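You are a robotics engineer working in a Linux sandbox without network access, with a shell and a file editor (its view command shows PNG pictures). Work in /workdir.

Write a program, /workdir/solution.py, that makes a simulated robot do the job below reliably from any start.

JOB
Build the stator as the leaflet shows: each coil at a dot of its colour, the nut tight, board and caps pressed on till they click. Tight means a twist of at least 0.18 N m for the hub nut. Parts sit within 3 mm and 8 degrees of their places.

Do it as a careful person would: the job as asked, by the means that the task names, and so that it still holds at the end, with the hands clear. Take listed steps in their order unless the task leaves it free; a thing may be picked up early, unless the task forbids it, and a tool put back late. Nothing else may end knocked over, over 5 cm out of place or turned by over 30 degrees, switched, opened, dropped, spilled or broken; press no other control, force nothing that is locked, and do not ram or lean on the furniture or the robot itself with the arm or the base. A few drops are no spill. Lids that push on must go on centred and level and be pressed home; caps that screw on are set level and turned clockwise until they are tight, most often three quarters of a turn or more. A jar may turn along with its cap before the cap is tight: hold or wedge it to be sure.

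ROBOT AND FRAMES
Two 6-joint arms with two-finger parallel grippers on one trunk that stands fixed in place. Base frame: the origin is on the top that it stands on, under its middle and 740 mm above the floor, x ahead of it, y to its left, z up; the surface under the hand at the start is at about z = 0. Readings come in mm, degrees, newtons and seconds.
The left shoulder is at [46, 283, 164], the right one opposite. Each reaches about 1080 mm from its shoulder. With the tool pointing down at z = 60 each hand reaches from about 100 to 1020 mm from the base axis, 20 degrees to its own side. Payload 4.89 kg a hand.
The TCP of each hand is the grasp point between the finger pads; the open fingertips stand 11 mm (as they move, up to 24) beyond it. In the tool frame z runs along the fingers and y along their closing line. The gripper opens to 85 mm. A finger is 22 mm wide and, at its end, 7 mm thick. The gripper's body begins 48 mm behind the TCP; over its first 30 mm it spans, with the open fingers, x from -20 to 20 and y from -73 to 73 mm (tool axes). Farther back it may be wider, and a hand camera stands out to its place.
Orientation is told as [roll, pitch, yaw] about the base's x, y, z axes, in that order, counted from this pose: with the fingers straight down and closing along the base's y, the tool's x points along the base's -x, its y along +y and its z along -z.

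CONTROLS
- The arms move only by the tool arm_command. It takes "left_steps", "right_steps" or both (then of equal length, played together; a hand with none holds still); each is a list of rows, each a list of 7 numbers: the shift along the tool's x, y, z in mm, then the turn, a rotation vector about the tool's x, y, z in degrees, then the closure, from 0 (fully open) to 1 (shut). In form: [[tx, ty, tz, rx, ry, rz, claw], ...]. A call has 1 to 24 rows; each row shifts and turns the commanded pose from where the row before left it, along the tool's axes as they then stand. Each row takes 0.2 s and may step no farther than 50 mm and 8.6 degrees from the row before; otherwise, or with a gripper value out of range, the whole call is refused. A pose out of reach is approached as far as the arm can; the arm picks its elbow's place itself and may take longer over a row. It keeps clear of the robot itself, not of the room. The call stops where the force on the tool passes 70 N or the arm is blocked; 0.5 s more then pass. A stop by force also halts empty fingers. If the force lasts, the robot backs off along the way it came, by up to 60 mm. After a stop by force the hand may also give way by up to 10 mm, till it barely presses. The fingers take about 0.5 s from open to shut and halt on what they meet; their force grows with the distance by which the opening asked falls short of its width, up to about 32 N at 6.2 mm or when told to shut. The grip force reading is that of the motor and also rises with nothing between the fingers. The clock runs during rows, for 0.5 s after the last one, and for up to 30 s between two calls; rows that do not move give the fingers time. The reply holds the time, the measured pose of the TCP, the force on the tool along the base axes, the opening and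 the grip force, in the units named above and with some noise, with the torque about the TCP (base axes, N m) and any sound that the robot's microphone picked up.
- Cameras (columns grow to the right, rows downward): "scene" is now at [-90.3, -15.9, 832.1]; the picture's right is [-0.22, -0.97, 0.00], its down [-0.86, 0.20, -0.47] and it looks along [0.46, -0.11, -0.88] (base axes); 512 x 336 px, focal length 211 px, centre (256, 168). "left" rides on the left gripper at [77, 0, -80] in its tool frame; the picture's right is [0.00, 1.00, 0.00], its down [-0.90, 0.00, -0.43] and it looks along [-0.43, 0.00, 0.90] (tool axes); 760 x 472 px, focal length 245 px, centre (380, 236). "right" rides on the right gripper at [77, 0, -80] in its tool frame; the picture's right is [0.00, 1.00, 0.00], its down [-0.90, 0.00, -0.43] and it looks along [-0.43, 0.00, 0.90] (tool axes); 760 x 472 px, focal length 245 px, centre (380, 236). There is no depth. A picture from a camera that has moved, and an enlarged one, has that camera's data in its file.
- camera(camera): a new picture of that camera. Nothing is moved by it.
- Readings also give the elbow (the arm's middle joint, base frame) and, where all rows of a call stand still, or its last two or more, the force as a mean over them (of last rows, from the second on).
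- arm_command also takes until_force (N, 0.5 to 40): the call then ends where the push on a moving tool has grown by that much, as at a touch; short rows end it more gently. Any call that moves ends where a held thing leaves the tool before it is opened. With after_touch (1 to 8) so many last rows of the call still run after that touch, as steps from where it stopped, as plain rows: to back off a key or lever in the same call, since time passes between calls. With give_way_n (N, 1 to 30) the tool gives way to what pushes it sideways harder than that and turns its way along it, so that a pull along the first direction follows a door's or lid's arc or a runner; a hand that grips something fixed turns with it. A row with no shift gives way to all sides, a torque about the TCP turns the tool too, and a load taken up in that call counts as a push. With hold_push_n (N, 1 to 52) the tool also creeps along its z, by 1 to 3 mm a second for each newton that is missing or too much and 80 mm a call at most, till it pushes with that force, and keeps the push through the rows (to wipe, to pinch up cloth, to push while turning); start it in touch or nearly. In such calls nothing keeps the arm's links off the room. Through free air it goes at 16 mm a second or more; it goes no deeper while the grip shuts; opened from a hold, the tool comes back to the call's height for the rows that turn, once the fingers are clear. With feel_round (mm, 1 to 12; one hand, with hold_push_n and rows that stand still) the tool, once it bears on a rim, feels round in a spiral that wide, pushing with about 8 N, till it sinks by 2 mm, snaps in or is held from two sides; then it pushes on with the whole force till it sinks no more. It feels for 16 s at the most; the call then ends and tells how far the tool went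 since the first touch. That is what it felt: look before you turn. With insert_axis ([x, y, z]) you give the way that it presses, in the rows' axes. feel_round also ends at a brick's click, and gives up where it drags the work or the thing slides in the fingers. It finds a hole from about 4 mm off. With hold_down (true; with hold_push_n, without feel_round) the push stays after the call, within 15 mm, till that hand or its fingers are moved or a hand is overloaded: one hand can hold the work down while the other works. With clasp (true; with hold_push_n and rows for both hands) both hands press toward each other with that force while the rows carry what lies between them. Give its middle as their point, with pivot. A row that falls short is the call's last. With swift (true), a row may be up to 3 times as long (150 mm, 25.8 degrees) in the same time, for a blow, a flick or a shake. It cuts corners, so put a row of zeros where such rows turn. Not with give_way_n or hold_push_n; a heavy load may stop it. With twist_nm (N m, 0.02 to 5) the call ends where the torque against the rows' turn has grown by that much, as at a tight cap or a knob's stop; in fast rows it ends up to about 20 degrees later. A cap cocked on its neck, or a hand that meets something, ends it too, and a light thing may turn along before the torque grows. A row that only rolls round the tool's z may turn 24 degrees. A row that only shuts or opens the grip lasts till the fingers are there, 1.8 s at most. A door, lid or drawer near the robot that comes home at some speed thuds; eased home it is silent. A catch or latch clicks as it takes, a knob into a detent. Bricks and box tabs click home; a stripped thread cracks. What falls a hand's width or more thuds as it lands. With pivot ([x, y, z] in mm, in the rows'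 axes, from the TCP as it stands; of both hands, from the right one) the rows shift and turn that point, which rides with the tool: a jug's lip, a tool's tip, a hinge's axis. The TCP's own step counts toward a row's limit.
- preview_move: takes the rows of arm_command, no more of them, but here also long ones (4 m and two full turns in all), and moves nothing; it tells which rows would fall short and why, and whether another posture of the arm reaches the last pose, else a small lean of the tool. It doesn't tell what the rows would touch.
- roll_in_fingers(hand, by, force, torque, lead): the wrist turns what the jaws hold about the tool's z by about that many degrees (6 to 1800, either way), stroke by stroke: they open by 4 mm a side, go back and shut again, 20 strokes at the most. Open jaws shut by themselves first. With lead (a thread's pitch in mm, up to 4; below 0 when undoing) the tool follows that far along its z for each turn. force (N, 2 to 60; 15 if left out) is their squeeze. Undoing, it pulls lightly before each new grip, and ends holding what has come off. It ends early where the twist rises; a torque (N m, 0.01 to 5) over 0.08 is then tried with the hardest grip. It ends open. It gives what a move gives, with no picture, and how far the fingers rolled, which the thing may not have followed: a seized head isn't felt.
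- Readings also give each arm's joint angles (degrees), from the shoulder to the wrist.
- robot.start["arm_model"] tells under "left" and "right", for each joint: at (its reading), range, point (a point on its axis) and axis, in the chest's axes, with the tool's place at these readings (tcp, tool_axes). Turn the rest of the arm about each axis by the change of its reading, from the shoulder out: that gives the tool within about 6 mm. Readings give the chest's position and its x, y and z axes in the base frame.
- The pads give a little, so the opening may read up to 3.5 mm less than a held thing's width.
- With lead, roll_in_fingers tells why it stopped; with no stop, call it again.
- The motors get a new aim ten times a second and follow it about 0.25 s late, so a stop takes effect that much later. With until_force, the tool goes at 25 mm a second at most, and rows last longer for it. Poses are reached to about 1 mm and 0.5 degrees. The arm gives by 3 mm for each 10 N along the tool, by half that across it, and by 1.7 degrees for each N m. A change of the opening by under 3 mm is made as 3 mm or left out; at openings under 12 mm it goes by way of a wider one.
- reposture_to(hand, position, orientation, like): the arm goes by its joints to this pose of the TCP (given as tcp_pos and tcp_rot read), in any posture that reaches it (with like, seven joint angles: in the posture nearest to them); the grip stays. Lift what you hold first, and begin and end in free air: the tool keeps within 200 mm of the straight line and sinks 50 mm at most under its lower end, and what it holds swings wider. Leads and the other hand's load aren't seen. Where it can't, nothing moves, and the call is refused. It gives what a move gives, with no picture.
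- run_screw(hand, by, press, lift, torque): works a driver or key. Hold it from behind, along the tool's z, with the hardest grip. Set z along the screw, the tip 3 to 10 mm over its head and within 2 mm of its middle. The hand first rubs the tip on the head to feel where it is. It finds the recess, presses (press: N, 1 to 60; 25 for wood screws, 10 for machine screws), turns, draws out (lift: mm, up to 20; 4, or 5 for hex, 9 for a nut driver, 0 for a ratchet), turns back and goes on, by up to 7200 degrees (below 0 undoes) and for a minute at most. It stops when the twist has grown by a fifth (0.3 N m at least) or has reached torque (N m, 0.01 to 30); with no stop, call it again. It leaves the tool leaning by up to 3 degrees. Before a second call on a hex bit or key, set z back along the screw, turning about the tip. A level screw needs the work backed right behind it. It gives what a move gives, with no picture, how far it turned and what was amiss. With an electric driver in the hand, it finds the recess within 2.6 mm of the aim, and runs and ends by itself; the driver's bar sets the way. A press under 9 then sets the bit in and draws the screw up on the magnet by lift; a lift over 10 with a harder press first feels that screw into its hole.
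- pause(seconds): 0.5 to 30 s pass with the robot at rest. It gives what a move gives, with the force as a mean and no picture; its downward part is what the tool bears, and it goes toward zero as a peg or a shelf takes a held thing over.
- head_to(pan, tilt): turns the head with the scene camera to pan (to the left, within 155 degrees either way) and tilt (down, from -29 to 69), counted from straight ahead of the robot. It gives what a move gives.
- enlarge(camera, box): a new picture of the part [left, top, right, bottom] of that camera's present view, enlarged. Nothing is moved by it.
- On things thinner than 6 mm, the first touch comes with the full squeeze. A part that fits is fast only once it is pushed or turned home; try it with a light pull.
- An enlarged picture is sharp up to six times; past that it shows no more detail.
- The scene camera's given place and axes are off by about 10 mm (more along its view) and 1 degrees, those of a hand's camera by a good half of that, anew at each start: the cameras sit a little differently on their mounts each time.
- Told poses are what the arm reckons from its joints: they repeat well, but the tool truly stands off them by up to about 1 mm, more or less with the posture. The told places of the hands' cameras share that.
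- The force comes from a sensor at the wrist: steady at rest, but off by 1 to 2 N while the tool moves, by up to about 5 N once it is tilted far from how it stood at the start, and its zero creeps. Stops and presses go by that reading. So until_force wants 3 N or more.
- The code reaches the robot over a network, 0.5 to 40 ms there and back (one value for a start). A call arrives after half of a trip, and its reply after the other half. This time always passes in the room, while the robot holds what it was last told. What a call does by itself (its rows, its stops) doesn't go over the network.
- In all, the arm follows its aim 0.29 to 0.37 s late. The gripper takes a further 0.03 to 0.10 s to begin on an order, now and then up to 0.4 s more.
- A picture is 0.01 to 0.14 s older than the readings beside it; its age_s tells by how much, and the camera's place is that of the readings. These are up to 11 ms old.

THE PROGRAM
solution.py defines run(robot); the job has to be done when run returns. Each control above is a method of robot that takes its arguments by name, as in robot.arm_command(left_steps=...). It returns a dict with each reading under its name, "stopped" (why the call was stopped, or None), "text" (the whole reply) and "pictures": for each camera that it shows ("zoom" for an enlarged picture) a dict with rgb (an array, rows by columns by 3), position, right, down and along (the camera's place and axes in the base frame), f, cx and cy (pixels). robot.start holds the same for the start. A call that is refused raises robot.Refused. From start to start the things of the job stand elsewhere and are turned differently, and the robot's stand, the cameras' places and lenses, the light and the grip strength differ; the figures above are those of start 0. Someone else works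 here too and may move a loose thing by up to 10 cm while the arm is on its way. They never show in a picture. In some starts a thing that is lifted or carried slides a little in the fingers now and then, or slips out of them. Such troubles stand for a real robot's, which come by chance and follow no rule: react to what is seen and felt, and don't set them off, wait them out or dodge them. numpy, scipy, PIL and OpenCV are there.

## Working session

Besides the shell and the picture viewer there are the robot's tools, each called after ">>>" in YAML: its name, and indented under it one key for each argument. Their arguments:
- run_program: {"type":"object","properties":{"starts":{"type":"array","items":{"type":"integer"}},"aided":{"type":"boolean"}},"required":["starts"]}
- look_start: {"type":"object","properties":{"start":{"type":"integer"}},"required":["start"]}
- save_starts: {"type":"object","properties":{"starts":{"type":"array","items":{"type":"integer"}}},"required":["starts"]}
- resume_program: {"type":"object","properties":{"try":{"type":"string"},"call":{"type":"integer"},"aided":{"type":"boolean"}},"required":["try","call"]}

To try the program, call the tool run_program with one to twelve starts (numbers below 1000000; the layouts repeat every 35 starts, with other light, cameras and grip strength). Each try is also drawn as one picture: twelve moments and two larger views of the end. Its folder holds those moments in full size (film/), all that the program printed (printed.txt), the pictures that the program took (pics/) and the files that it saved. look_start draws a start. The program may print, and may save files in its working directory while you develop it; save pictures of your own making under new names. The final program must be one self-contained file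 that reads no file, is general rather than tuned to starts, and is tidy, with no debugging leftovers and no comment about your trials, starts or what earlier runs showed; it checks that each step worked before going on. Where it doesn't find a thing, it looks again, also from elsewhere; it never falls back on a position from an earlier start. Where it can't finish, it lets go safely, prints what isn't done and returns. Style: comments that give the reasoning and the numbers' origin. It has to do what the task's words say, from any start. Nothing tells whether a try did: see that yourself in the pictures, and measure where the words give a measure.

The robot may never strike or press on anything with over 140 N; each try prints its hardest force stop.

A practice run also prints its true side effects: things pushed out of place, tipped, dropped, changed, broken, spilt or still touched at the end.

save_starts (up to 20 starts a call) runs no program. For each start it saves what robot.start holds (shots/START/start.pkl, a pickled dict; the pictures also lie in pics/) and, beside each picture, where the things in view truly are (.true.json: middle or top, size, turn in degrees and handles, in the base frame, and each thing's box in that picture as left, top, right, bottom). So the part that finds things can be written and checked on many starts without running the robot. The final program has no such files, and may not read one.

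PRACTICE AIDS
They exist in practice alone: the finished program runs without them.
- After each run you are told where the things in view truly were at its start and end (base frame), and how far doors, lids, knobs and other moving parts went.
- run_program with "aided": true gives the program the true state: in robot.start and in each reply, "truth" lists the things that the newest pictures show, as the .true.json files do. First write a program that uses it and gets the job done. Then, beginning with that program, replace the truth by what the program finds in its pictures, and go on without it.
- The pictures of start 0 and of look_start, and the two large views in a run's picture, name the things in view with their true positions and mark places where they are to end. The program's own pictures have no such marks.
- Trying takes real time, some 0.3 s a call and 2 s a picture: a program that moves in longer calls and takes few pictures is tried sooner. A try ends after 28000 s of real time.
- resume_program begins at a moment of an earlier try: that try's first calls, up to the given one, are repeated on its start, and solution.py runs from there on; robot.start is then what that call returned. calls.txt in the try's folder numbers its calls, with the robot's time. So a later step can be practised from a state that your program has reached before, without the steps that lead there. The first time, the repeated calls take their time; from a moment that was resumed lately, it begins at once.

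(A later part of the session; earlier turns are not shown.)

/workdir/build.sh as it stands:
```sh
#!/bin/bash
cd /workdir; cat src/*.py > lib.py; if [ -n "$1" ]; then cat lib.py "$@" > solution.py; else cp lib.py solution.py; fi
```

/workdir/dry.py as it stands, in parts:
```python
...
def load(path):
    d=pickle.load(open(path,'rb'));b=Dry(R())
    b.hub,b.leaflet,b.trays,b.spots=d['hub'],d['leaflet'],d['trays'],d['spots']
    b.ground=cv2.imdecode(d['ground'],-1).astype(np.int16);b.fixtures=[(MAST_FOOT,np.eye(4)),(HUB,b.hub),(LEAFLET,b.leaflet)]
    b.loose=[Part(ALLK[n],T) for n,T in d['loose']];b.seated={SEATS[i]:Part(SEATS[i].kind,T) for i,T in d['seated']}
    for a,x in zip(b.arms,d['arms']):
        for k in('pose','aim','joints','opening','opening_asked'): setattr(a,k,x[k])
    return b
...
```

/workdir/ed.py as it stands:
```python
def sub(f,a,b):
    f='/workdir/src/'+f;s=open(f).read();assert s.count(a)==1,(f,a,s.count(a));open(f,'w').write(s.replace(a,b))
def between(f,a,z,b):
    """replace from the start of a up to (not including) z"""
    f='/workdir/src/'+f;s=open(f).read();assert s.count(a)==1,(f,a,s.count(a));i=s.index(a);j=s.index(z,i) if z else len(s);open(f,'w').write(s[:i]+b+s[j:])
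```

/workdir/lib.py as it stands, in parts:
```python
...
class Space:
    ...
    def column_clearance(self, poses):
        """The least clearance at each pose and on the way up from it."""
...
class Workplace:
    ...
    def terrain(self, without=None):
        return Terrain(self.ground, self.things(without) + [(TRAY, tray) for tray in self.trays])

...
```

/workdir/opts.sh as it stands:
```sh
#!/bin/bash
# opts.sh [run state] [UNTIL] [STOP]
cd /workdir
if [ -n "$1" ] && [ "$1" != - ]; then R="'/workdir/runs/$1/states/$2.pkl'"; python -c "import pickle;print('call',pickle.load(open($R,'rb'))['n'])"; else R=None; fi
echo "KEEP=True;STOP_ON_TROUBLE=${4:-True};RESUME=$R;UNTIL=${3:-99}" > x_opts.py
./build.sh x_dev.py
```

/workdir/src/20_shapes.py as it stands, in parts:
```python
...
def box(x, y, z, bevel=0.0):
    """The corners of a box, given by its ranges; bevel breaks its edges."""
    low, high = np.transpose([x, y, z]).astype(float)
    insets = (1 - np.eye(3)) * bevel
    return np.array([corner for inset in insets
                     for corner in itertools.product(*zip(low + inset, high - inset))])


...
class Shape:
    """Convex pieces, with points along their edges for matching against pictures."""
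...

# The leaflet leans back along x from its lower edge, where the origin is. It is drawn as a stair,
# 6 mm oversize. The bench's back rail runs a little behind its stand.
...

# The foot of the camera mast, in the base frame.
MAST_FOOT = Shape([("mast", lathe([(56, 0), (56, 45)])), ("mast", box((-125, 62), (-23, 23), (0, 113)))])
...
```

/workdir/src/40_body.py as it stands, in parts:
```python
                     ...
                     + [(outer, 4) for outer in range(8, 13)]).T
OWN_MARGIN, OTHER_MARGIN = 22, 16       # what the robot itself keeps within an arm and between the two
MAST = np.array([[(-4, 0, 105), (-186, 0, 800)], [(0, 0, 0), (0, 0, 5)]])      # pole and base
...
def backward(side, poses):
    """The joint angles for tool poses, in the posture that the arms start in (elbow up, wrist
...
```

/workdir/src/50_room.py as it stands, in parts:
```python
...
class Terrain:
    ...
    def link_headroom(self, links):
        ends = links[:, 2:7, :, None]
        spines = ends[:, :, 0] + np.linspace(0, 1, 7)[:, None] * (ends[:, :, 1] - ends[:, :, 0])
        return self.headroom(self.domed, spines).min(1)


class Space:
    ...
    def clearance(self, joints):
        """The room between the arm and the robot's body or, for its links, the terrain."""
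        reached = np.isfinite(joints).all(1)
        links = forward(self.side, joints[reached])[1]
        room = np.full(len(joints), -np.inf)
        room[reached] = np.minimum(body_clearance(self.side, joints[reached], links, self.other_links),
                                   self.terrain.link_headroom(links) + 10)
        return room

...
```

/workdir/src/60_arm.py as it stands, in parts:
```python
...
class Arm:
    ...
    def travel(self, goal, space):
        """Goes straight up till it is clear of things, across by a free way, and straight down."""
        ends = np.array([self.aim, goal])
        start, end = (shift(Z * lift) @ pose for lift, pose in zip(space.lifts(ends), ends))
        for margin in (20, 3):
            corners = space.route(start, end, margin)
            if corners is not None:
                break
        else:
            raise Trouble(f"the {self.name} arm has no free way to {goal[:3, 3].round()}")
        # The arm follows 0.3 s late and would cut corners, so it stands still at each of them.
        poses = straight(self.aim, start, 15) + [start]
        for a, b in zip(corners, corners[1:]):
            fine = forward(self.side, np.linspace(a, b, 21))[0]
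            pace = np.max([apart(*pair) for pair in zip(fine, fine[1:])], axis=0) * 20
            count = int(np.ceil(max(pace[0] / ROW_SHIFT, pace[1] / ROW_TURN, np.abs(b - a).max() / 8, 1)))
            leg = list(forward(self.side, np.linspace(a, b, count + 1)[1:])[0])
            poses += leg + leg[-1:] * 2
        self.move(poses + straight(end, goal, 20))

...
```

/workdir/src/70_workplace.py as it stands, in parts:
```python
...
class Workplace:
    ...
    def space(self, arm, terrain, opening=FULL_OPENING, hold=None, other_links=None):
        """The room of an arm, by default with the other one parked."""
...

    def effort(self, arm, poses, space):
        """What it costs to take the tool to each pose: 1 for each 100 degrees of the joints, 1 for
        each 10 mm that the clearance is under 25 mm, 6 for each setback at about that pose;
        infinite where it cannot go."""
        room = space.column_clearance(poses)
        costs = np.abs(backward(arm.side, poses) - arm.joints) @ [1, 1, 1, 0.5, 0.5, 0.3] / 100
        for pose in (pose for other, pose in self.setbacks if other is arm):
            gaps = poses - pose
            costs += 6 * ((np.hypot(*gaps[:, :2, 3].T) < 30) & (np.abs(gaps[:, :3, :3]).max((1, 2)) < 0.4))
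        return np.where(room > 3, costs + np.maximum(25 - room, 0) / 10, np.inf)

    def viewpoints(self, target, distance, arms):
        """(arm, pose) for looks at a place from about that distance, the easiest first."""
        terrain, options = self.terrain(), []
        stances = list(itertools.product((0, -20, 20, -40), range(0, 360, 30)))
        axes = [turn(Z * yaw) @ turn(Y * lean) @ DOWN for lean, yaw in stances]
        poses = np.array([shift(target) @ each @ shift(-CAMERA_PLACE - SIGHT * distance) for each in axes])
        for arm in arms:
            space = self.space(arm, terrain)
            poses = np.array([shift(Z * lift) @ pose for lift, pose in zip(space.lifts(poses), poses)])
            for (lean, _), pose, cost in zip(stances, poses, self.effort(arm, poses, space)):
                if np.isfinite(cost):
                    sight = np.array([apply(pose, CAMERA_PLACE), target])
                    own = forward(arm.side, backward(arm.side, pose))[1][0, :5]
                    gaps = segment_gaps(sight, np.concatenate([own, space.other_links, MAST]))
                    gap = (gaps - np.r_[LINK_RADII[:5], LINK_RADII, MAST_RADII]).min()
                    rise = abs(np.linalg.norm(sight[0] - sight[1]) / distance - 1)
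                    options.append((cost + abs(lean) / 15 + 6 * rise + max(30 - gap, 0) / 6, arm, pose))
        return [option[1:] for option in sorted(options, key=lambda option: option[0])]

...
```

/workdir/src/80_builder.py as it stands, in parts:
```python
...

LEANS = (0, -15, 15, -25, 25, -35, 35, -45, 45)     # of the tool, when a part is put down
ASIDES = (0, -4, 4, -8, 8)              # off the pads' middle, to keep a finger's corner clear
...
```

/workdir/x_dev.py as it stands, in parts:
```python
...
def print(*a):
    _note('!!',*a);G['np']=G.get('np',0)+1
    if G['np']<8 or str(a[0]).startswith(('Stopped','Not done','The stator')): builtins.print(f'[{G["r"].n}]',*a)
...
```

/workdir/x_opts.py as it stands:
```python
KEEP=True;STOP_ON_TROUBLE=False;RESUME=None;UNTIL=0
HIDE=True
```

```bash
cd /workdir && cat > e1.py <<'E'
from ed import *
between('20_shapes.py','# The leaflet leans back','# The foot of the camera mast','''# The leaflet's stand is a tent; the origin is at its lower front edge, and it leans back along x.
# It is drawn as a stair, 6 mm oversize. The bench's back rail runs a little behind it.
LEAFLET_HALF, LEAFLET_TOP, RAIL = 210, np.array([149.0, 0, 265]), 235
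LEAFLET = Shape([("paper", box((LEAFLET_TOP[0] * step / 30 - 6, 200 - 1.5 * step), (-216, 216),
                               (0, LEAFLET_TOP[2] * (step + 1) / 30))) for step in range(30)])

''')
sub('80_builder.py','LEANS = (0, -15, 15, -25, 25, -35, 35, -45, 45)     # of the tool, when a part is put down','LEANS = (0, -15, 15, -20, 20, -25, 25, -35, 35, -45, 45)    # of the tool, when a part is put down')
sub('50_room.py','self.terrain.link_headroom(links) + 10)','self.terrain.link_headroom(links))')
E
python e1.py && ./build.sh && sed -i 's/+10)/)/' t10.py why.py && python t10.py | head -4 && OMP_NUM_THREADS=1 python dry.py '024_start1'
```

```text
[-81.63 -66.57] 179.96787716973446 [[ -81.75 -276.57    0.  ]
 [ -81.51  143.43    0.  ]
 [-230.75 -276.48  265.  ]
 [-230.51  143.52  265.  ]]
start1 12s {'rows': 1872, 'relay nut': 1, 'relay cap': 5} FAIL ['hall board'] {'no hand can take the hall board to its seat': 1, 'the hall board was not found': 1}
```

```bash
cd /workdir && ls runs/024_start1/pics | head -40 | tr '\n' ' '; ls runs/024_start1/pics | wc -l; cat mont.py
```

```text
000_left.json 000_left.png 000_right.json 000_right.png 000_scene.json 000_scene.png 005_zoom.json 005_zoom.png 009_zoom.json 009_zoom.png 010_left.json 010_left.png 013_zoom.json 013_zoom.png 014_left.json 014_left.png 017_zoom.json 017_zoom.png 018_left.json 018_left.png 020_zoom.json 020_zoom.png 021_left.json 021_left.png 024_zoom.json 024_zoom.png 025_left.json 025_left.png 037_zoom.json 037_zoom.png 038_right.json 038_right.png 042_zoom.json 042_zoom.png 043_right.json 043_right.png 046_zoom.json 046_zoom.png 047_right.json 047_right.png 192
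import sys,cv2,numpy as np
# mont.py out cols scale crop(0/1) files...
out,cols,sc,crop=sys.argv[1],int(sys.argv[2]),float(sys.argv[3]),int(sys.argv[4])
ims=[]
for f in sys.argv[5:]:
    im=cv2.imread(f)
    if im is None: print('missing',f); continue
    if crop:
        h,w=im.shape[:2]; c=min(w,int(h*1.15)); im=im[:,(w-c)//2:(w+c)//2]
    im=cv2.resize(im,None,fx=sc,fy=sc,interpolation=cv2.INTER_AREA if sc<1 else cv2.INTER_CUBIC)
    cv2.putText(im,f.split('/')[-1][:-4],(4,16),0,.5,(255,0,255),2)
    ims.append(im)
H=max(i.shape[0] for i in ims);W=max(i.shape[1] for i in ims)
rows=(len(ims)+cols-1)//cols
o=np.zeros((rows*H,cols*W,3),np.uint8)
for k,i in enumerate(ims): o[k//cols*H:k//cols*H+i.shape[0],k%cols*W:k%cols*W+i.shape[1]]=i
cv2.imwrite('/workdir/v/'+out+'.png',o)
```

```bash
cd /workdir && python t10.py | tail -n +5 | grep '^2'; ls runs/024_start1/pics/*_right.png runs/024_start1/pics/*_left.png | tr '\n' ' '; ls runs/024_start1/film
```

```text
2 10 left cover 0.67 body -29 ter 99 tight 8 [-11.  16.  24.] true gap [124. 158. 197.  78.  76.  77. 153.  52.  90. 120.  78.] [[  91.   49.   69.  124.   98. -130.]]
2 15 left cover 0.53 body -19 ter 64 tight 8 [-11.  16.  24.] true gap [123. 157. 179.  60.  59.  66. 142.  42.  82. 118.  76.] [[  92.   48.   72.  129.  102. -129.]]
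2 20 left cover 0.38 body -8 ter 26 tight 8 [-11.  16.  24.] true gap [122. 155. 160.  42.  40.  54. 130.  31.  74. 117.  74.] [[  94.   48.   74.  134.  106. -128.]]
2 25 left cover 0.28 body 5 ter -11 tight 8 [-11.  16.  24.] true gap [120. 151. 141.  23.  21.  39. 118.  20.  65. 115.  71.] [[  95.   48.   76.  139.  110. -128.]]
runs/024_start1/pics/000_left.png runs/024_start1/pics/000_right.png runs/024_start1/pics/010_left.png runs/024_start1/pics/014_left.png runs/024_start1/pics/018_left.png runs/024_start1/pics/021_left.png runs/024_start1/pics/025_left.png runs/024_start1/pics/038_right.png runs/024_start1/pics/043_right.png runs/024_start1/pics/047_right.png runs/024_start1/pics/050_right.png runs/024_start1/pics/054_right.png 00_0s.png
01_40s.png
02_66s.png
03_111s.png
04_169s.png
05_241s.png
06_300s.png
07_427s.png
08_531s.png
09_737s.png
10_908s.png
11_1051s.png
```

```bash
cd /workdir && cat > e1.py <<'E'
from ed import *
sub('40_body.py','OWN_MARGIN, OTHER_MARGIN = 22, 16 ','OWN_MARGIN, OTHER_MARGIN = 22, 12 ')
between('70_workplace.py','    def effort(','    def viewpoints','''    def effort(self, arm, poses, space):
        """What it costs to take the tool to each pose: 1 for each 100 degrees of the joints, 1 for
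        each 8 mm that the clearance is under 32 mm, and 6 after a setback at about that pose;
        infinite where it cannot go or has twice had a setback."""
        room, setbacks = space.column_clearance(poses), np.zeros(len(poses))
        for pose in (pose for other, pose in self.setbacks if other is arm):
            gaps = poses - pose
            setbacks += (np.hypot(*gaps[:, :2, 3].T) < 30) & (np.abs(gaps[:, :3, :3]).max((1, 2)) < 0.4)
        costs = (np.abs(backward(arm.side, poses) - arm.joints) @ [1, 1, 1, 0.5, 0.5, 0.3] / 100
                 + np.maximum(32 - room, 0) / 8 + 6 * setbacks)
        return np.where((room > 0) & (setbacks < 2), costs, np.inf)

''')
sub('60_arm.py','for margin in (20, 3):','for margin in (28, 12, 0):')
E
python e1.py && ./build.sh && OMP_NUM_THREADS=1 python dry.py '024_*' '025_*'
```

```text
start1 13s {'rows': 2195, 'relay board': 1, 'relay cap': 5} FAIL [] {}
start2 10s {'rows': 1812, 'relay cap': 3} FAIL ['yellow coil at dot 8', 'blue coil at dot 12'] {'the yellow coil was not found': 1, 'the blue coil was not found': 1}
start3 10s {'rows': 1883, 'relay cap': 4} FAIL [] {}
start4 7s {'rows': 1783, 'relay cap': 3} FAIL [] {}
start40 9s {'rows': 1816, 'relay cap': 4} FAIL [] {}
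start41 11s {'rows': 1872, 'relay cap': 5} FAIL [] {}
start42 7s {'rows': 1822, 'relay cap': 3} FAIL [] {}
start43 10s {'rows': 2014, 'relay coil': 2, 'relay cap': 4} FAIL [] {}
start44 11s {'rows': 1813, 'relay cap': 5} FAIL [] {}
start45 10s {'rows': 1844, 'relay cap': 4} FAIL [] {}
start46 10s {'rows': 2264, 'relay coil': 2, 'relay cap': 4} FAIL [] {}
start47 7s {'rows': 1828, 'relay cap': 3} FAIL [] {}
start48 5s {'rows': 1562, 'relay cap': 1} FAIL [] {}
start49 11s {'rows': 1742, 'relay board': 1, 'relay cap': 4} FAIL [] {}
start50 11s {'rows': 1950, 'relay coil': 1, 'relay cap': 5} FAIL ['blue coil at dot 12'] {'the blue coil was not found': 1}
start51 7s {'rows': 1752, 'relay coil': 1, 'relay cap': 2} FAIL [] {}
```

```bash
cd /workdir && ./opts.sh - - 99 False
```

```text
(no output)
```

>>> run_program:
  starts: [1,52,53,54,55,67]
  aided: true

```text
start 1: the program ran to its end; ended at 1414 s after 484 calls; force stops 0; side effects: none; picture: runs/027_start1/film.png
truly, at the start (base frame, mm): yellow coil segment middle [316.0, -373.0, 28.0], turned 11.0 degrees; yellow coil segment middle [215.0, 147.0, 28.0], turned -14.0 degrees; green coil segment middle [227.0, -324.0, 28.0], turned 14.0 degrees; green coil segment middle [305.0, 194.0, 28.0], turned -18.0 degrees; blue coil segment middle [282.0, -238.0, 28.0], turned 17.0 degrees; blue coil segment middle [252.0, 282.0, 28.0], turned -15.0 degrees; yellow coil segment middle [210.0, -256.0, 28.0], turned 13.0 degrees; yellow coil segment middle [324.0, 262.0, 28.0], turned -19.0 degrees; green coil segment middle [244.0, -392.0, 28.0], turned 16.0 degrees; green coil segment middle [286.0, 127.0, 28.0], turned -16.0 degrees; blue coil segment middle [299.0, -306.0, 28.0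], turned 12.0 degrees; blue coil segment middle [234.0, 214.0, 28.0], turned -13.0 degrees; terminal plate middle [47.0, -255.0, 7.0], turned 17.0 degrees; brass spacer middle [-91.0, 210.0, 6.0], turned 157.0 degrees; hall board middle [-53.0, -377.0, 7.0], turned 53.0 degrees; hub nut middle [41.0, 289.0, 6.0], turned -12.0 degrees
truly, at the end (base frame, mm): yellow coil segment middle [89.0, -59.0, 61.0], turned 179.0 degrees; yellow coil segment middle [204.0, -30.0, 61.0], turned 29.0 degrees; green coil segment middle [118.0, -113.0, 61.0], turned -121.0 degrees; green coil segment middle [151.0, 2.0, 61.0], turned 89.0 degrees; blue coil segment middle [120.0, -6.0, 61.0], turned 119.0 degrees; blue coil segment middle [203.0, -92.0, 61.0], turned -31.0 degrees; yellow coil segment middle [96.0, -90.0, 61.0], turned -151.0 degrees; yellow coil segment middle [211.0, -61.0, 61.0], turned -1.0 degrees; green coil segment middle [149.0, -121.0, 61.0], turned -91.0 degrees; green coil segment middle [182.0, -7.0, 61.0], turned 58.0 degrees; blue coil segment middle [180.0, -113.0, 61.0], turned -61.0 degrees; blue coil segment middle [97.0, -29.0, 61.0], turned 149.0 degrees; terminal plate middle [150.0, -60.0, 80.0], turned -1.0 degrees; brass spacer middle [150.0, -60.0, 93.0], turned -174.0 degrees; hall board middle [-53.0, -377.0, 7.0], turned 53.0 degrees; yellow terminal cap middle [-35.0, 278.0, 7.0], turned 179.0 degrees
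[359] the fingers shut to 16 mm on the nut
[399] the fingers shut to 4 mm on the hall board
[412] the fingers shut to 4 mm on the hall board
[416] no hand can take the hall board to its seat
[419] no hand can take the hall board to its seat
[422] no hand can take the hall board to its seat
[425] no hand can take the hall board to its seat
[479] Stopped: the hall board could not be put in
[484] Not done: hall board, blue cap, green cap, yellow cap

start 52: the program ran to its end; ended at 1435 s after 560 calls; force stops 0; side effects: none; picture: runs/027_start52/film.png
truly, at the start (base frame, mm): yellow coil segment middle [196.0, 260.0, 28.0], turned -169.0 degrees; yellow coil segment middle [349.0, -215.0, 28.0], turned -178.0 degrees; green coil segment middle [285.0, 210.0, 28.0], turned -166.0 degrees; green coil segment middle [275.0, -285.0, 28.0], turned 178.0 degrees; blue coil segment middle [230.0, 124.0, 28.0], turned -163.0 degrees; blue coil segment middle [349.0, -355.0, 28.0], turned -179.0 degrees; yellow coil segment middle [302.0, 142.0, 28.0], turned -167.0 degrees; yellow coil segment middle [275.0, -355.0, 28.0], turned 177.0 degrees; green coil segment middle [268.0, 278.0, 28.0], turned -164.0 degrees; green coil segment middle [275.0, -215.0, 28.0], turned 180.0 degrees; blue coil segment middle [213.0, 192.0, 28.0], turned -168.0 degrees; blue coil segment middle [349.0, -285.0, 28.0], turned -177.0 degrees; terminal plate middle [480.0, 149.0, 7.0], turned 5.0 degrees; hall board middle [454.0, 255.0, 7.0], turned 112.0 degrees; yellow terminal cap middle [501.0, -171.0, 7.0], turned 2.0 degrees; green terminal cap middle [477.0, -220.0, 7.0], turned -114.0 degrees
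truly, at the end (base frame, mm): yellow coil segment middle [411.0, -40.0, 61.0], turned -1.0 degrees; yellow coil segment middle [289.0, -40.0, 61.0], turned 180.0 degrees; green coil segment middle [319.0, -93.0, 61.0], turned -121.0 degrees; green coil segment middle [381.0, 13.0, 61.0], turned 60.0 degrees; blue coil segment middle [380.0, -94.0, 61.0], turned -61.0 degrees; blue coil segment middle [297.0, -8.0, 61.0], turned 150.0 degrees; yellow coil segment middle [297.0, -71.0, 61.0], turned -149.0 degrees; yellow coil segment middle [404.0, -10.0, 61.0], turned 29.0 degrees; green coil segment middle [351.0, 22.0, 61.0], turned 89.0 degrees; green coil segment middle [350.0, -101.0, 61.0], turned -91.0 degrees; blue coil segment middle [319.0, 13.0, 61.0], turned 120.0 degrees; blue coil segment middle [403.0, -72.0, 61.0], turned -31.0 degrees; terminal plate middle [350.0, -40.0, 80.0], turned 179.0 degrees; brass spacer middle [350.0, -40.0, 93.0], turned -15.0 degrees; hall board middle [381.0, -41.0, 83.0], turned 179.0 degrees; yellow terminal cap middle [330.0, -11.0, 87.0], turned -86.0 degrees
[357] the fingers shut to 15 mm on the nut
[374] the nut has left the fingers
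[470] the green cap has left the fingers
[560] The stator is built.

start 53: the program ran to its end; ended at 1700 s after 631 calls; force stops 0; side effects: none; picture: runs/027_start53/film.png
truly, at the start (base frame, mm): yellow coil segment middle [263.0, 299.0, 28.0], turned 146.0 degrees; yellow coil segment middle [314.0, -213.0, 28.0], turned -173.0 degrees; green coil segment middle [291.0, 201.0, 28.0], turned 149.0 degrees; green coil segment middle [247.0, -289.0, 28.0], turned -177.0 degrees; blue coil segment middle [191.0, 180.0, 28.0], turned 152.0 degrees; blue coil segment middle [327.0, -352.0, 28.0], turned -174.0 degrees; yellow coil segment middle [255.0, 141.0, 28.0], turned 148.0 degrees; yellow coil segment middle [253.0, -359.0, 28.0], turned -178.0 degrees; green coil segment middle [327.0, 261.0, 28.0], turned 151.0 degrees; green coil segment middle [240.0, -220.0, 28.0], turned -175.0 degrees; blue coil segment middle [227.0, 239.0, 28.0], turned 147.0 degrees; blue coil segment middle [320.0, -282.0, 28.0], turned -172.0 degrees; terminal plate middle [469.0, 221.0, 7.0], turned -92.0 degrees; brass spacer middle [329.0, -472.0, 6.0], turned 107.0 degrees; hall board middle [473.0, 328.0, 7.0], turned -93.0 degrees; yellow terminal cap middle [464.0, -341.0, 7.0], turned 111.0 degrees
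truly, at the end (base frame, mm): yellow coil segment middle [411.0, -41.0, 61.0], turned -1.0 degrees; yellow coil segment middle [289.0, -39.0, 61.0], turned 179.0 degrees; green coil segment middle [382.0, 13.0, 61.0], turned 59.0 degrees; green coil segment middle [349.0, -101.0, 61.0], turned -91.0 degrees; blue coil segment middle [379.0, -94.0, 61.0], turned -61.0 degrees; blue coil segment middle [321.0, 14.0, 61.0], turned 119.0 degrees; yellow coil segment middle [296.0, -69.0, 61.0], turned -152.0 degrees; yellow coil segment middle [404.0, -11.0, 61.0], turned 28.0 degrees; green coil segment middle [351.0, 21.0, 61.0], turned 89.0 degrees; green coil segment middle [319.0, -93.0, 61.0], turned -121.0 degrees; blue coil segment middle [297.0, -8.0, 61.0], turned 149.0 degrees; blue coil segment middle [402.0, -72.0, 61.0], turned -31.0 degrees; terminal plate middle [350.0, -40.0, 80.0], turned 179.0 degrees; brass spacer middle [350.0, -40.0, 93.0], turned -118.0 degrees; hall board middle [381.0, -40.0, 83.0], turned 180.0 degrees; yellow terminal cap middle [329.0, -10.0, 87.0], turned -79.0 degrees
[196] the green coil has left the fingers
[218] the green coil at dot 9 stops 2 mm above its seat
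[257] the blue coil has left the fingers
[347] the terminal plate has left the fingers
[446] the blue cap has left the fingers
[503] the green cap has left the fingers
[583] the fingers shut to 7 mm on the yellow cap
[631] The stator is built.

start 54: the program ran to its end; ended at 370 s after 164 calls; force stops 0; side effects: seg yellow is still touched; picture: runs/027_start54/film.png
truly, at the start (base frame, mm): yellow coil segment middle [152.0, 142.0, 28.0], turned -151.0 degrees; yellow coil segment middle [313.0, -344.0, 28.0], turned 180.0 degrees; green coil segment middle [252.0, 122.0, 28.0], turned -148.0 degrees; blue coil segment middle [227.0, 24.0, 28.0], turned -145.0 degrees; yellow coil segment middle [289.0, 63.0, 28.0], turned -149.0 degrees; green coil segment middle [215.0, 182.0, 28.0], turned -146.0 degrees; green coil segment middle [239.0, -341.0, 28.0], turned 178.0 degrees; blue coil segment middle [190.0, 83.0, 28.0], turned -150.0 degrees; blue coil segment middle [311.0, -413.0, 28.0], turned -179.0 degrees; terminal plate middle [498.0, -100.0, 7.0], turned 5.0 degrees; brass spacer middle [211.0, -229.0, 6.0], turned 126.0 degrees; hall board middle [401.0, 109.0, 7.0], turned -15.0 degrees; yellow terminal cap middle [474.0, -427.0, 7.0], turned -4.0 degrees; green terminal cap middle [457.0, -214.0, 7.0], turned -25.0 degrees; blue terminal cap middle [471.0, -356.0, 7.0], turned -178.0 degrees; hub nut middle [517.0, -322.0, 6.0], turned -164.0 degrees
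truly, at the end (base frame, mm): yellow coil segment middle [411.0, -139.0, 61.0], turned 0.0 degrees; yellow coil segment middle [288.0, -140.0, 61.0], turned 180.0 degrees; green coil segment middle [252.0, 122.0, 28.0], turned -148.0 degrees; green coil segment middle [237.0, -411.0, 28.0], turned 176.0 degrees; blue coil segment middle [227.0, 24.0, 28.0], turned -145.0 degrees; blue coil segment middle [308.0, -483.0, 28.0], turned 179.0 degrees; yellow coil segment middle [297.0, -171.0, 61.0], turned -150.0 degrees; yellow coil segment middle [-239.0, -749.0, 380.0], turned 120.0 degrees; green coil segment middle [215.0, 182.0, 28.0], turned -146.0 degrees; green coil segment middle [239.0, -341.0, 28.0], turned 178.0 degrees; blue coil segment middle [190.0, 83.0, 28.0], turned -150.0 degrees; blue coil segment middle [311.0, -413.0, 28.0], turned -179.0 degrees; terminal plate middle [498.0, -100.0, 7.0], turned 5.0 degrees; brass spacer middle [211.0, -229.0, 6.0], turned 126.0 degrees; hall board middle [401.0, 109.0, 7.0], turned -15.0 degrees; green terminal cap middle [457.0, -214.0, 7.0], turned -25.0 degrees
[137] the right arm ended 142 mm short of its aim
[138] the right arm ended 50 mm short of its aim
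[139] the right arm ended 50 mm short of its aim
[140] the right arm ended 50 mm short of its aim
[141] the right arm ended 50 mm short of its aim
[142] the right arm ended 50 mm short of its aim
[143] the right arm ended 50 mm short of its aim
[160] Stopped: the yellow coil at dot 8 could not be put in
[164] Not done: yellow coil at dot 8, green coil at dot 3, green coil at dot 4, green coil at dot 9, green coil at dot 10, blue coil at dot 5, blue coil at dot 6, blue coil at dot 11, blue coil at dot 12, terminal plate, spacer, nut, hall board, blue cap, green cap, yellow cap

start 55: the program ran to its end; ended at 1366 s after 521 calls; force stops 0; side effects: none; picture: runs/027_start55/film.png
truly, at the start (base frame, mm): yellow coil segment middle [227.0, 360.0, 28.0], turned -175.0 degrees; yellow coil segment middle [243.0, -103.0, 28.0], turned -157.0 degrees; green coil segment middle [310.0, 301.0, 28.0], turned -172.0 degrees; green coil segment middle [199.0, -195.0, 28.0], turned -161.0 degrees; blue coil segment middle [247.0, 222.0, 28.0], turned -169.0 degrees; blue coil segment middle [292.0, -234.0, 28.0], turned -158.0 degrees; yellow coil segment middle [320.0, 232.0, 28.0], turned -173.0 degrees; yellow coil segment middle [223.0, -261.0, 28.0], turned -162.0 degrees; green coil segment middle [300.0, 371.0, 28.0], turned -170.0 degrees; green coil segment middle [174.0, -130.0, 28.0], turned -159.0 degrees; blue coil segment middle [237.0, 291.0, 28.0], turned -174.0 degrees; blue coil segment middle [268.0, -169.0, 28.0], turned -156.0 degrees; terminal plate middle [487.0, 252.0, 7.0], turned -4.0 degrees; brass spacer middle [514.0, 61.0, 6.0], turned -111.0 degrees; hall board middle [422.0, 361.0, 7.0], turned 82.0 degrees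; yellow terminal cap middle [443.0, -205.0, 7.0], turned -1.0 degrees
truly, at the end (base frame, mm): yellow coil segment middle [411.0, 59.0, 61.0], turned -1.0 degrees; yellow coil segment middle [289.0, 62.0, 61.0], turned 179.0 degrees; green coil segment middle [318.0, 8.0, 61.0], turned -122.0 degrees; green coil segment middle [382.0, 112.0, 61.0], turned 58.0 degrees; blue coil segment middle [380.0, 6.0, 61.0], turned -61.0 degrees; blue coil segment middle [298.0, 92.0, 61.0], turned 149.0 degrees; yellow coil segment middle [296.0, 31.0, 61.0], turned -151.0 degrees; yellow coil segment middle [404.0, 89.0, 61.0], turned 28.0 degrees; green coil segment middle [352.0, 121.0, 61.0], turned 88.0 degrees; green coil segment middle [349.0, -2.0, 61.0], turned -91.0 degrees; blue coil segment middle [321.0, 114.0, 61.0], turned 118.0 degrees; blue coil segment middle [402.0, 28.0, 61.0], turned -31.0 degrees; terminal plate middle [350.0, 60.0, 80.0], turned 178.0 degrees; brass spacer middle [350.0, 60.0, 93.0], turned -97.0 degrees; hall board middle [381.0, 59.0, 83.0], turned 178.0 degrees; yellow terminal cap middle [331.0, 90.0, 87.0], turned -105.0 degrees
[521] The stator is built.

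start 67: the program ran to its end; ended at 1206 s after 499 calls; force stops 0; side effects: none; picture: runs/027_start67/film.png
truly, at the start (base frame, mm): yellow coil segment middle [335.0, -281.0, 28.0], turned -19.0 degrees; yellow coil segment middle [269.0, 219.0, 28.0], turned 14.0 degrees; green coil segment middle [283.0, -193.0, 28.0], turned -16.0 degrees; green coil segment middle [327.0, 302.0, 28.0], turned 10.0 degrees; blue coil segment middle [374.0, -147.0, 28.0], turned -13.0 degrees; blue coil segment middle [240.0, 356.0, 28.0], turned 13.0 degrees; yellow coil segment middle [303.0, -126.0, 28.0], turned -17.0 degrees; yellow coil segment middle [313.0, 371.0, 28.0], turned 9.0 degrees; green coil segment middle [264.0, -260.0, 28.0], turned -14.0 degrees; green coil segment middle [342.0, 234.0, 28.0], turned 12.0 degrees; blue coil segment middle [354.0, -214.0, 28.0], turned -18.0 degrees; blue coil segment middle [255.0, 287.0, 28.0], turned 15.0 degrees; terminal plate middle [28.0, -154.0, 7.0], turned 93.0 degrees; brass spacer middle [151.0, 377.0, 6.0], turned 124.0 degrees; hall board middle [-58.0, -320.0, 7.0], turned 175.0 degrees; yellow terminal cap middle [150.0, 218.0, 7.0], turned 152.0 degrees
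truly, at the end (base frame, mm): yellow coil segment middle [96.0, 10.0, 61.0], turned -152.0 degrees; yellow coil segment middle [203.0, 70.0, 61.0], turned 29.0 degrees; green coil segment middle [182.0, 93.0, 61.0], turned 58.0 degrees; green coil segment middle [118.0, -14.0, 61.0], turned -121.0 degrees; blue coil segment middle [119.0, 94.0, 61.0], turned 120.0 degrees; blue coil segment middle [203.0, 9.0, 61.0], turned -30.0 degrees; yellow coil segment middle [211.0, 40.0, 61.0], turned 0.0 degrees; yellow coil segment middle [89.0, 40.0, 61.0], turned 179.0 degrees; green coil segment middle [150.0, -22.0, 61.0], turned -90.0 degrees; green coil segment middle [151.0, 101.0, 61.0], turned 88.0 degrees; blue coil segment middle [97.0, 71.0, 61.0], turned 150.0 degrees; blue coil segment middle [180.0, -14.0, 61.0], turned -60.0 degrees; terminal plate middle [150.0, 40.0, 80.0], turned 0.0 degrees; brass spacer middle [151.0, 377.0, 6.0], turned 124.0 degrees; hall board middle [-58.0, -320.0, 7.0], turned 175.0 degrees; yellow terminal cap middle [150.0, 218.0, 7.0], turned 152.0 degrees
[337] the spacer is not at [375. 235.  10.]
[348] the fingers shut to 16 mm on the spacer
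[360] the fingers shut to 16 mm on the spacer
[371] the fingers shut to 16 mm on the spacer
[376] the right arm ended 82 mm short of its aim
[378] the right arm ended 15 mm short of its aim
[381] the right arm ended 7 mm short of its aim
[497] Stopped: the spacer could not be put in
[499] Not done: spacer, nut, hall board, blue cap, green cap, yellow cap
```

```bash
cd /workdir && show(){ awk -v a=$2 -v b=$3 '{ if (match($0,/^ *\[[0-9]+/)) {n=substr($0,RSTART,RLENGTH); gsub(/[^0-9]/,"",n); cur=n+0} if (cur>=a && cur<=b) print substr($0,1,200)}' runs/$1/log.txt; }; declare -f show > show.sh; show 027_start1 350 425; echo; show 027_start52 350 378
```

```text
[353 821s 960r] look nut 0.71 [ 40.41 289.53   5.69] [ 1.11 -0.01  0.09 -0.02 -0.1   1.49]
   [357] TEXT clock: 828.7 | left_tcp_pos: [-227.2, 741.1, 421.6] | left_tcp_rot: [-0.1, 0.2, 150.0] | left_contact_force: [-0.2, -0.5, 0.2] | left_moment: [0.1, -0.03, 0.02] | left_gripper_width: 31.
[359 831s 968r] grip right 15.50 [ -0.05  -0.16 -30.81  -0.11  -0.21  -0.32] [0.1 0.3 0.5]
!! the fingers shut to 16 mm on the nut
[359 831s 968r] trouble
[363 842s 980r] search [('nut', array([ 39., 289.,   6.]), np.float64(0.44)), ('yellow cap', array([ 34., 226.,   6.]), np.float64(0.82))]
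[366 851s 987r] look nut 0.64 [ 40.49 289.49   5.69] [ 0.93 -0.66  0.09  0.06 -0.05 -2.12]
[372 863s 997r] grip right 21.80 [-0.2   0.13 -0.41 -0.32  0.08 -0.01] [0.1 0.3 0.9]
[374 868s 1006r] hold 0.85 [0.14 0.18 0.37] [ 0.08 -0.92 -0.02]
[375 868s 1008r] base 0.88 [149.27 -59.92  73.21] [-0.44  0.53  0.15  0.05 -0.2  -0.1 ]
[379 877s 1019r] touch 8.42 [-0.1  0.1  1.2] 
[380 940s 1144r] roll 3.82 None 1060.00 34.00
[381 999s 1270r] roll 0.82 None 900.00 33.30
[382 1032s 1349r] roll -0.58 the twist at the wrist rose to the torque asked for 209.00 33.30
[385 1036s 1353r] confirm 0.98 [-0.03 -0.02  0.69  0.3  -0.32 40.38]
[385 1036s 1353r] === seat 15 hall board
[393 1068s 1378r] look hall board 0.70 [ -53.34 -376.66    0.07] [-1.13  0.33  0.09 -0.02 -0.01  1.68]
   [397] TEXT clock: 1077.2 | left_tcp_pos: [-62.8, -366.8, 52.5] | left_tcp_rot: [0.2, 19.8, 143.0] | left_contact_force: [-0.8, -0.2, 0.0] | left_moment: [0.06, -0.09, 0.06] | left_gripper_width: 25
[399 1079s 1385r] grip left 4.40 [  5.6   -0.02 -17.11   0.29  -0.49  -0.27] [-0.7 -0.2 -0.3]
!! the fingers shut to 4 mm on the hall board
[399 1079s 1386r] trouble
[403 1089s 1400r] search [('hall board', array([ -53., -377.,   -0.]), np.float64(0.49))]
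[406 1105s 1413r] look hall board 0.72 [ -53.17 -376.8     0.04] [-0.11  0.59  0.06 -0.02 -0.01  1.21]
   [410] TEXT clock: 1113.8 | left_tcp_pos: [-62.9, -367.4, 47.0] | left_tcp_rot: [-0.2, 20.0, 142.5] | left_contact_force: [-1.0, -0.5, -0.4] | left_moment: [0.08, -0.14, 0.06] | left_gripper_width: 
[412 1116s 1422r] grip left 4.40 [  3.62   0.35 -11.79   0.14  -0.     0.09] [-0.9 -0.4 -0.4]
!! the fingers shut to 4 mm on the hall board
[412 1116s 1422r] trouble
[416 1126s 1436r] search [('hall board', array([ -53., -377.,   -0.]), np.float64(0.48))]
!! no hand can take the hall board to its seat
[416 1126s 1436r] trouble
[419 1137s 1450r] search [('hall board', array([ -53., -377.,   -0.]), np.float64(0.47))]
!! no hand can take the hall board to its seat
[419 1137s 1450r] trouble
[422 1147s 1464r] search [('hall board', array([ -53., -377.,   -0.]), np.float64(0.49))]
!! no hand can take the hall board to its seat
[422 1147s 1464r] trouble
[425 1158s 1478r] search [('hall board', array([ -53., -377.,   -0.]), np.float64(0.52))]
!! no hand can take the hall board to its seat
[425 1158s 1478r] trouble

[351 809s 937r] look nut 0.67 [ 535.54 -295.2     5.7 ] [-0.37  0.44  0.1  -0.07 -0.03 -4.29]
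[357 820s 945r] grip left 14.70 [-0.    0.11  0.5  -0.2  -0.01 -0.05] [-0.3 -0.2  0.7]
!! the fingers shut to 15 mm on the nut
[357 820s 945r] trouble
[365 852s 967r] search [('nut', array([ 495., -350.,    6.]), np.float64(0.56)), ('green cap', array([ 477., -220.,    6.]), np.float64(0.79))]
[367 858s 972r] look nut 0.67 [ 493.83 -349.98    5.69] [-0.72  0.63  0.08 -0.01 -0.1   1.16]
[373 870s 982r] grip right 22.10 [ 0.02 -0.53 -0.51  0.49 -0.11  0.16] [-1.2 -0.4 -0.4]
   [374] arm_command stopped=stopped in row 5 (right hand): the held thing left the tool; the commanded pose is now the measured one heard=None
!! the nut has left the fingers
[374 871s 983r] trouble
[377 877s 989r] search [('nut', array([ 493., -351.,    6.]), np.float64(0.62))]
```

```bash
cd /workdir && . show.sh; show 027_start54 125 140; echo; show 027_start67 330 385; grep parts runs/027_start67/log.txt | sed 's/np.float64//g;s/array//g' | cut -c1-1200
```

```text
[127 322s 405r] confirm 0.95 [-0.64  0.8  -0.28  0.14  0.27  0.34]
[127 322s 405r] === seat 3 yellow coil at dot 8
   [129] TEXT clock: 328.9 | left_tcp_pos: [-227.9, 741.7, 424.3] | left_tcp_rot: [0.2, -0.1, 149.8] | left_contact_force: [-0.1, 0.9, 0.5] | left_moment: [-0.13, -0.02, 0.0] | left_gripper_width: 85.
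[130 329s 412r] look yellow coil 0.67 [ 233.74 -480.06   27.83] [ 1.09 -0.19 -0.11 -0.03  0.06 -0.04]
   [131] TEXT clock: 330.9 | left_tcp_pos: [-227.9, 741.7, 424.3] | left_tcp_rot: [0.2, -0.2, 149.8] | left_contact_force: [0.0, 1.0, 0.4] | left_moment: [-0.14, 0.01, 0.0] | left_gripper_width: 85.1 
   [132] TEXT clock: 331.8 | left_tcp_pos: [-227.9, 741.7, 424.3] | left_tcp_rot: [0.2, -0.2, 149.8] | left_contact_force: [-0.3, 0.9, 0.3] | left_moment: [-0.13, -0.04, 0.01] | left_gripper_width: 85
   [133] TEXT clock: 332.7 | left_tcp_pos: [-227.9, 741.7, 424.3] | left_tcp_rot: [0.2, -0.1, 149.8] | left_contact_force: [-0.1, 0.7, -0.1] | left_moment: [-0.1, -0.02, 0.0] | left_gripper_width: 85.
[136 339s 421r] grip right 22.10 [ 0.6   4.49  0.55  0.91 -0.47  0.18] [1.3 1.5 0.3]
   [137] TEXT clock: 340.8 | left_tcp_pos: [-227.9, 741.7, 424.3] | left_tcp_rot: [0.2, -0.2, 149.8] | left_contact_force: [-0.1, 1.1, 0.2] | left_moment: [-0.17, -0.01, 0.0] | left_gripper_width: 85.
!! the right arm ended 142 mm short of its aim
[137 341s 423r] trouble
   [138] TEXT clock: 341.7 | left_tcp_pos: [-227.9, 741.7, 424.3] | left_tcp_rot: [0.2, -0.2, 149.8] | left_contact_force: [0.1, 0.8, 0.2] | left_moment: [-0.12, 0.02, 0.01] | left_gripper_width: 85.1
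!! the right arm ended 50 mm short of its aim
[138 342s 425r] trouble
   [139] TEXT clock: 342.6 | left_tcp_pos: [-227.9, 741.7, 424.3] | left_tcp_rot: [0.2, -0.2, 149.8] | left_contact_force: [0.0, 0.6, 0.2] | left_moment: [-0.09, 0.0, 0.01] | left_gripper_width: 85.1 
!! the right arm ended 50 mm short of its aim
[139 343s 426r] trouble
   [140] TEXT clock: 343.5 | left_tcp_pos: [-227.9, 741.7, 424.3] | left_tcp_rot: [0.2, -0.2, 149.8] | left_contact_force: [-0.1, 0.9, 0.1] | left_moment: [-0.13, -0.01, 0.0] | left_gripper_width: 85.
!! the right arm ended 50 mm short of its aim
[140 344s 427r] trouble

[332 825s 1015r] touch -0.15 [ 0.1 -0.4  0.6] 
[335 829s 1020r] confirm 0.84 [-0.37  0.29 -0.23  0.25  0.24 -0.11]
[335 829s 1020r] === seat 13 spacer
[337 834s 1024r] look spacer 0.00 [384.79 246.62  15.5 ] [10.06 11.46  5.4  -8.39 89.71  8.4 ]
!! the spacer is not at [375. 235.  10.]
[337 834s 1024r] trouble
[340 840s 1030r] search [('spacer', array([151., 377.,   6.]), np.float64(0.27))]
[342 847s 1037r] look spacer 0.90 [151.4  376.66   6.  ] [ 0.66  0.01 -0.11 -0.05 -0.08  0.91]
   [346] TEXT clock: 854.2 | left_tcp_pos: [-227.3, 740.5, 421.5] | left_tcp_rot: [-0.1, -0.1, 150.2] | left_contact_force: [0.6, 0.7, 0.4] | left_moment: [-0.12, 0.09, -0.02] | left_gripper_width: 30
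[348 857s 1043r] grip right 16.00 [-46.65   0.08 -45.96   0.22   0.12  -0.22] [ 1.1 -0.3  1.1]
!! the fingers shut to 16 mm on the spacer
[348 857s 1043r] trouble
[351 863s 1049r] search [('spacer', array([151., 377.,   6.]), np.float64(0.54))]
[354 874s 1058r] look spacer 0.90 [151.49 376.91   6.05] [ 0.38  0.12 -0.05 -0.   -0.02 -0.3 ]
   [358] TEXT clock: 881.4 | left_tcp_pos: [-227.3, 740.5, 421.4] | left_tcp_rot: [-0.1, -0.1, 150.2] | left_contact_force: [0.8, 0.7, 0.1] | left_moment: [-0.11, 0.1, -0.03] | left_gripper_width: 30.
[360 884s 1066r] grip right 16.00 [ 46.64  -0.43 -46.62   0.17  -0.09  -0.17] [ 1.1 -0.2  1.1]
!! the fingers shut to 16 mm on the spacer
[360 884s 1066r] trouble
[363 890s 1071r] search [('spacer', array([151., 376.,   6.]), np.float64(0.56))]
[365 896s 1077r] look spacer 0.93 [151.5  376.88   6.01] [ 0.4   0.64 -0.08 -0.02  0.02  1.09]
   [369] TEXT clock: 902.7 | left_tcp_pos: [-227.3, 740.5, 421.4] | left_tcp_rot: [-0.1, -0.1, 150.2] | left_contact_force: [0.5, 0.4, 0.0] | left_moment: [-0.07, 0.06, -0.03] | left_gripper_width: 30
[371 905s 1084r] grip right 16.00 [ 50.29   0.07 -49.68   0.15   0.29   0.24] [ 0.7 -0.8  0.9]
!! the fingers shut to 16 mm on the spacer
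[371 905s 1084r] trouble
[374 912s 1090r] search [('spacer', array([152., 376.,   6.]), np.float64(0.65))]
   [376] TEXT clock: 921.1 | left_tcp_pos: [-227.3, 740.5, 421.4] | left_tcp_rot: [-0.1, -0.1, 150.2] | left_contact_force: [0.7, 0.2, 0.0] | left_moment: [-0.04, 0.08, -0.03] | left_gripper_width: 30
!! the right arm ended 82 mm short of its aim
[376 921s 1097r] trouble
   [378] TEXT clock: 926.5 | left_tcp_pos: [-227.3, 740.5, 421.5] | left_tcp_rot: [-0.1, -0.1, 150.2] | left_contact_force: [0.9, 0.4, 0.0] | left_moment: [-0.07, 0.12, -0.03] | left_gripper_width: 30
!! the right arm ended 15 mm short of its aim
[378 926s 1102r] trouble
   [381] TEXT clock: 937.1 | left_tcp_pos: [-227.3, 740.5, 421.5] | left_tcp_rot: [-0.1, -0.1, 150.2] | left_contact_force: [1.1, 0.5, 0.2] | left_moment: [-0.09, 0.13, -0.02] | left_gripper_width: 30
!! the right arm ended 7 mm short of its aim
[381 937s 1111r] trouble
   [384] TEXT clock: 946.4 | left_tcp_pos: [-227.3, 740.5, 421.4] | left_tcp_rot: [-0.1, -0.1, 150.2] | left_contact_force: [0.9, 0.3, 0.0] | left_moment: [-0.05, 0.11, -0.03] | left_gripper_width: 30
[385 946s 1119r] look spacer 0.91 [151.22 376.64   6.03] [-0.35  0.45 -0.06 -0.11 -0.01 -0.01]
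[67 158s 244r] parts [('yellow coil', ([ 303., -126.]), (0.54)), ('yellow coil', ([ 335., -281.]), (0.58)), ('blue coil', ([ 356., -214.]), (0.43)), ('hall board', ([ -58., -320.]), (0.37)), ('terminal plate', ([  28., -155.]), (0.75)), ('green coil', ([ 264., -261.]), (0.5)), ('green coil', ([ 284., -194.]), (0.45)), ('blue coil', ([ 375., -147.]), (0.31)), ('yellow coil', ([270., 218.]), (0.47)), ('yellow cap', ([150., 217.]), (0.9)), ('green cap', ([ 71., 179.]), (0.9)), ('blue cap', ([ 94., 235.]), (0.92)), ('spacer', ([375., 235.]), (0.19)), ('yellow coil', ([311., 371.]), (0.44)), ('green coil', ([326., 302.]), (0.31)), ('green coil', ([341., 234.]), (0.38)), ('blue coil', ([239., 355.]), (0.42)), ('blue coil', ([254., 285.]), (0.28))]
```

```bash
cd /workdir && sed -n '357p;358p' runs/027_start1/calls.txt | cut -c1-700; echo; sed -n '130,139p' runs/027_start54/calls.txt | cut -c1-500; echo; sed -n '346p' runs/027_start67/calls.txt | cut -c1-600; grep -c TEXT runs/027*/log.txt
```

```text
357 828.7 s arm_command
358 829.7 s arm_command

130 329.0 s enlarge
131 330.9 s arm_command
132 331.8 s arm_command
133 332.7 s arm_command
134 336.0 s arm_command
135 337.1 s arm_command
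136 339.1 s arm_command
137 340.8 s arm_command
138 341.7 s arm_command
139 342.6 s arm_command

346 854.2 s arm_command
runs/027_start1/log.txt:3
runs/027_start52/log.txt:0
runs/027_start53/log.txt:0
runs/027_start54/log.txt:30
runs/027_start55/log.txt:0
runs/027_start67/log.txt:32
```

```bash
cd /workdir && cat > t11.py <<'E'
import json,glob,numpy as np
for n in range(35):
    T={}
    for f in glob.glob(f'shots/{n}/**/*.true.json',recursive=True)+glob.glob(f'shots/{n+35}/**/*.true.json',recursive=True):
        j=json.load(open(f));j=j if isinstance(j,list) else j.get('things',j)
        for t in j:
            m=t.get('middle') or t.get('top');T[(t['name'],round(m[0]/5),round(m[1]/5))]=m
    o=[]
    for (nm,_,_),m in T.items():
        if 'tray' in nm or 'hub' in nm and 'nut' not in nm: continue
        d=min(np.hypot(m[0]-60,m[1]-s*420) for s in(1,-1));dm=np.hypot(m[0],m[1])
        if d<200 or dm<130: o.append((round(min(d,999)) if d<200 else f'm{dm:.0f}',nm.replace(' segment','').replace('terminal ','')[-10:]))
    print(n,len(T),o)
E
python t11.py
```

```text
Traceback (most recent call last):
  File "/workdir/t11.py", line 7, in <module>
    m=t.get('middle') or t.get('top');T[(t['name'],round(m[0]/5),round(m[1]/5))]=m
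                                                         ~^^^
TypeError: 'NoneType' object is not subscriptable
```

```bash
cd /workdir && sed -i "s/m=t.get('middle') or t.get('top');/m=t.get('middle') or t.get('top') or [999,999];/" t11.py && python t11.py; python -c "
import json;j=json.load(open(__import__('glob').glob('shots/1/**/*.true.json',recursive=True)[0]));print(str(j)[:500])"
```

```text
0 8 []
1 8 []
2 7 []
3 7 []
4 7 []
5 7 []
6 7 []
7 7 []
8 7 []
9 8 []
10 7 []
11 7 []
12 8 []
13 7 []
14 5 []
15 7 []
16 7 []
17 7 []
18 7 []
19 7 []
20 7 []
21 7 []
22 7 []
23 7 []
24 7 []
25 7 []
26 7 []
27 7 []
28 7 []
29 7 []
30 7 []
31 7 []
32 7 []
33 7 []
34 9 []
{'time_s': 0.0, 'things': [{'name': 'yellow coil segment', 'centre': [316.0, -373.0, 28.0], 'size': [36.0, 36.0, 48.0], 'yaw': 11.0, 'tilt': 0, 'foot_top_z': [4.0, 52.0], 'box': [330, 98, 342, 112]}, {'name': 'yellow coil segment', 'centre': [215.0, 147.0, 28.0], 'size': [36.0, 36.0, 48.0], 'yaw': -14.0, 'tilt': 0, 'foot_top_z': [4.0, 52.0], 'box': [187, 148, 200, 161]}, {'name': 'green coil segment', 'centre': [227.0, -324.0, 28.0], 'size': [36.0, 36.0, 48.0], 'yaw': 14.0, 'tilt': 0, 'foot_top_
```

```bash
cd /workdir && sed -i "s/t.get('middle') or/t.get('centre') or/" t11.py && python t11.py
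```

```text
0 16 [(177, 'green coil'), (196, 'green coil')]
1 17 [(193, 'green coil'), (186, 'green coil'), (166, 'plate'), (121, 'hall board'), (132, 'hub nut')]
2 16 [(192, 'green coil'), (168, 'ellow coil')]
3 16 [(182, 'green coil'), (157, 'ellow coil')]
4 16 []
5 16 [(192, 'green coil'), (180, 'ellow coil')]
6 16 [(167, 'ellow coil')]
7 16 [(181, 'ellow coil'), (199, 'blue coil')]
8 16 [(163, 'green coil'), (196, 'ellow coil'), (157, 'green coil')]
9 16 [(190, 'ellow coil')]
10 16 [(183, 'blue coil'), (191, 'green coil')]
11 16 [(155, 'green coil'), (181, 'ellow coil'), (158, 'green coil')]
12 16 [(172, 'ellow coil')]
13 16 []
14 14 [(122, 'hall board')]
15 16 [(174, 'green coil'), (184, 'ellow coil'), (190, 'green coil')]
16 16 [(174, 'green coil'), (182, 'ellow coil'), (192, 'green coil')]
17 16 []
18 16 []
19 16 [(177, 'green coil'), (184, 'ellow coil'), (196, 'green coil')]
20 16 [(177, 'ellow coil')]
21 16 [(160, 'green coil'), (164, 'ellow coil'), (184, 'green coil')]
22 16 []
23 16 [(180, 'green coil'), (160, 'ellow coil')]
24 16 [(181, 'ellow coil')]
25 16 []
26 16 [(177, 'green coil'), (154, 'ellow coil')]
27 16 [(185, 'green coil'), (174, 'ellow coil')]
28 16 [(173, 'ellow coil'), (200, 'ellow coil')]
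29 16 [(163, 'ellow coil'), (194, 'ellow coil')]
30 16 []
31 16 []
32 16 [(191, 'blue coil'), (101, 'ass spacer'), (155, 'hall board')]
33 16 [(185, 'green coil'), (194, 'ellow coil')]
34 16 [(197, 'green coil')]
```

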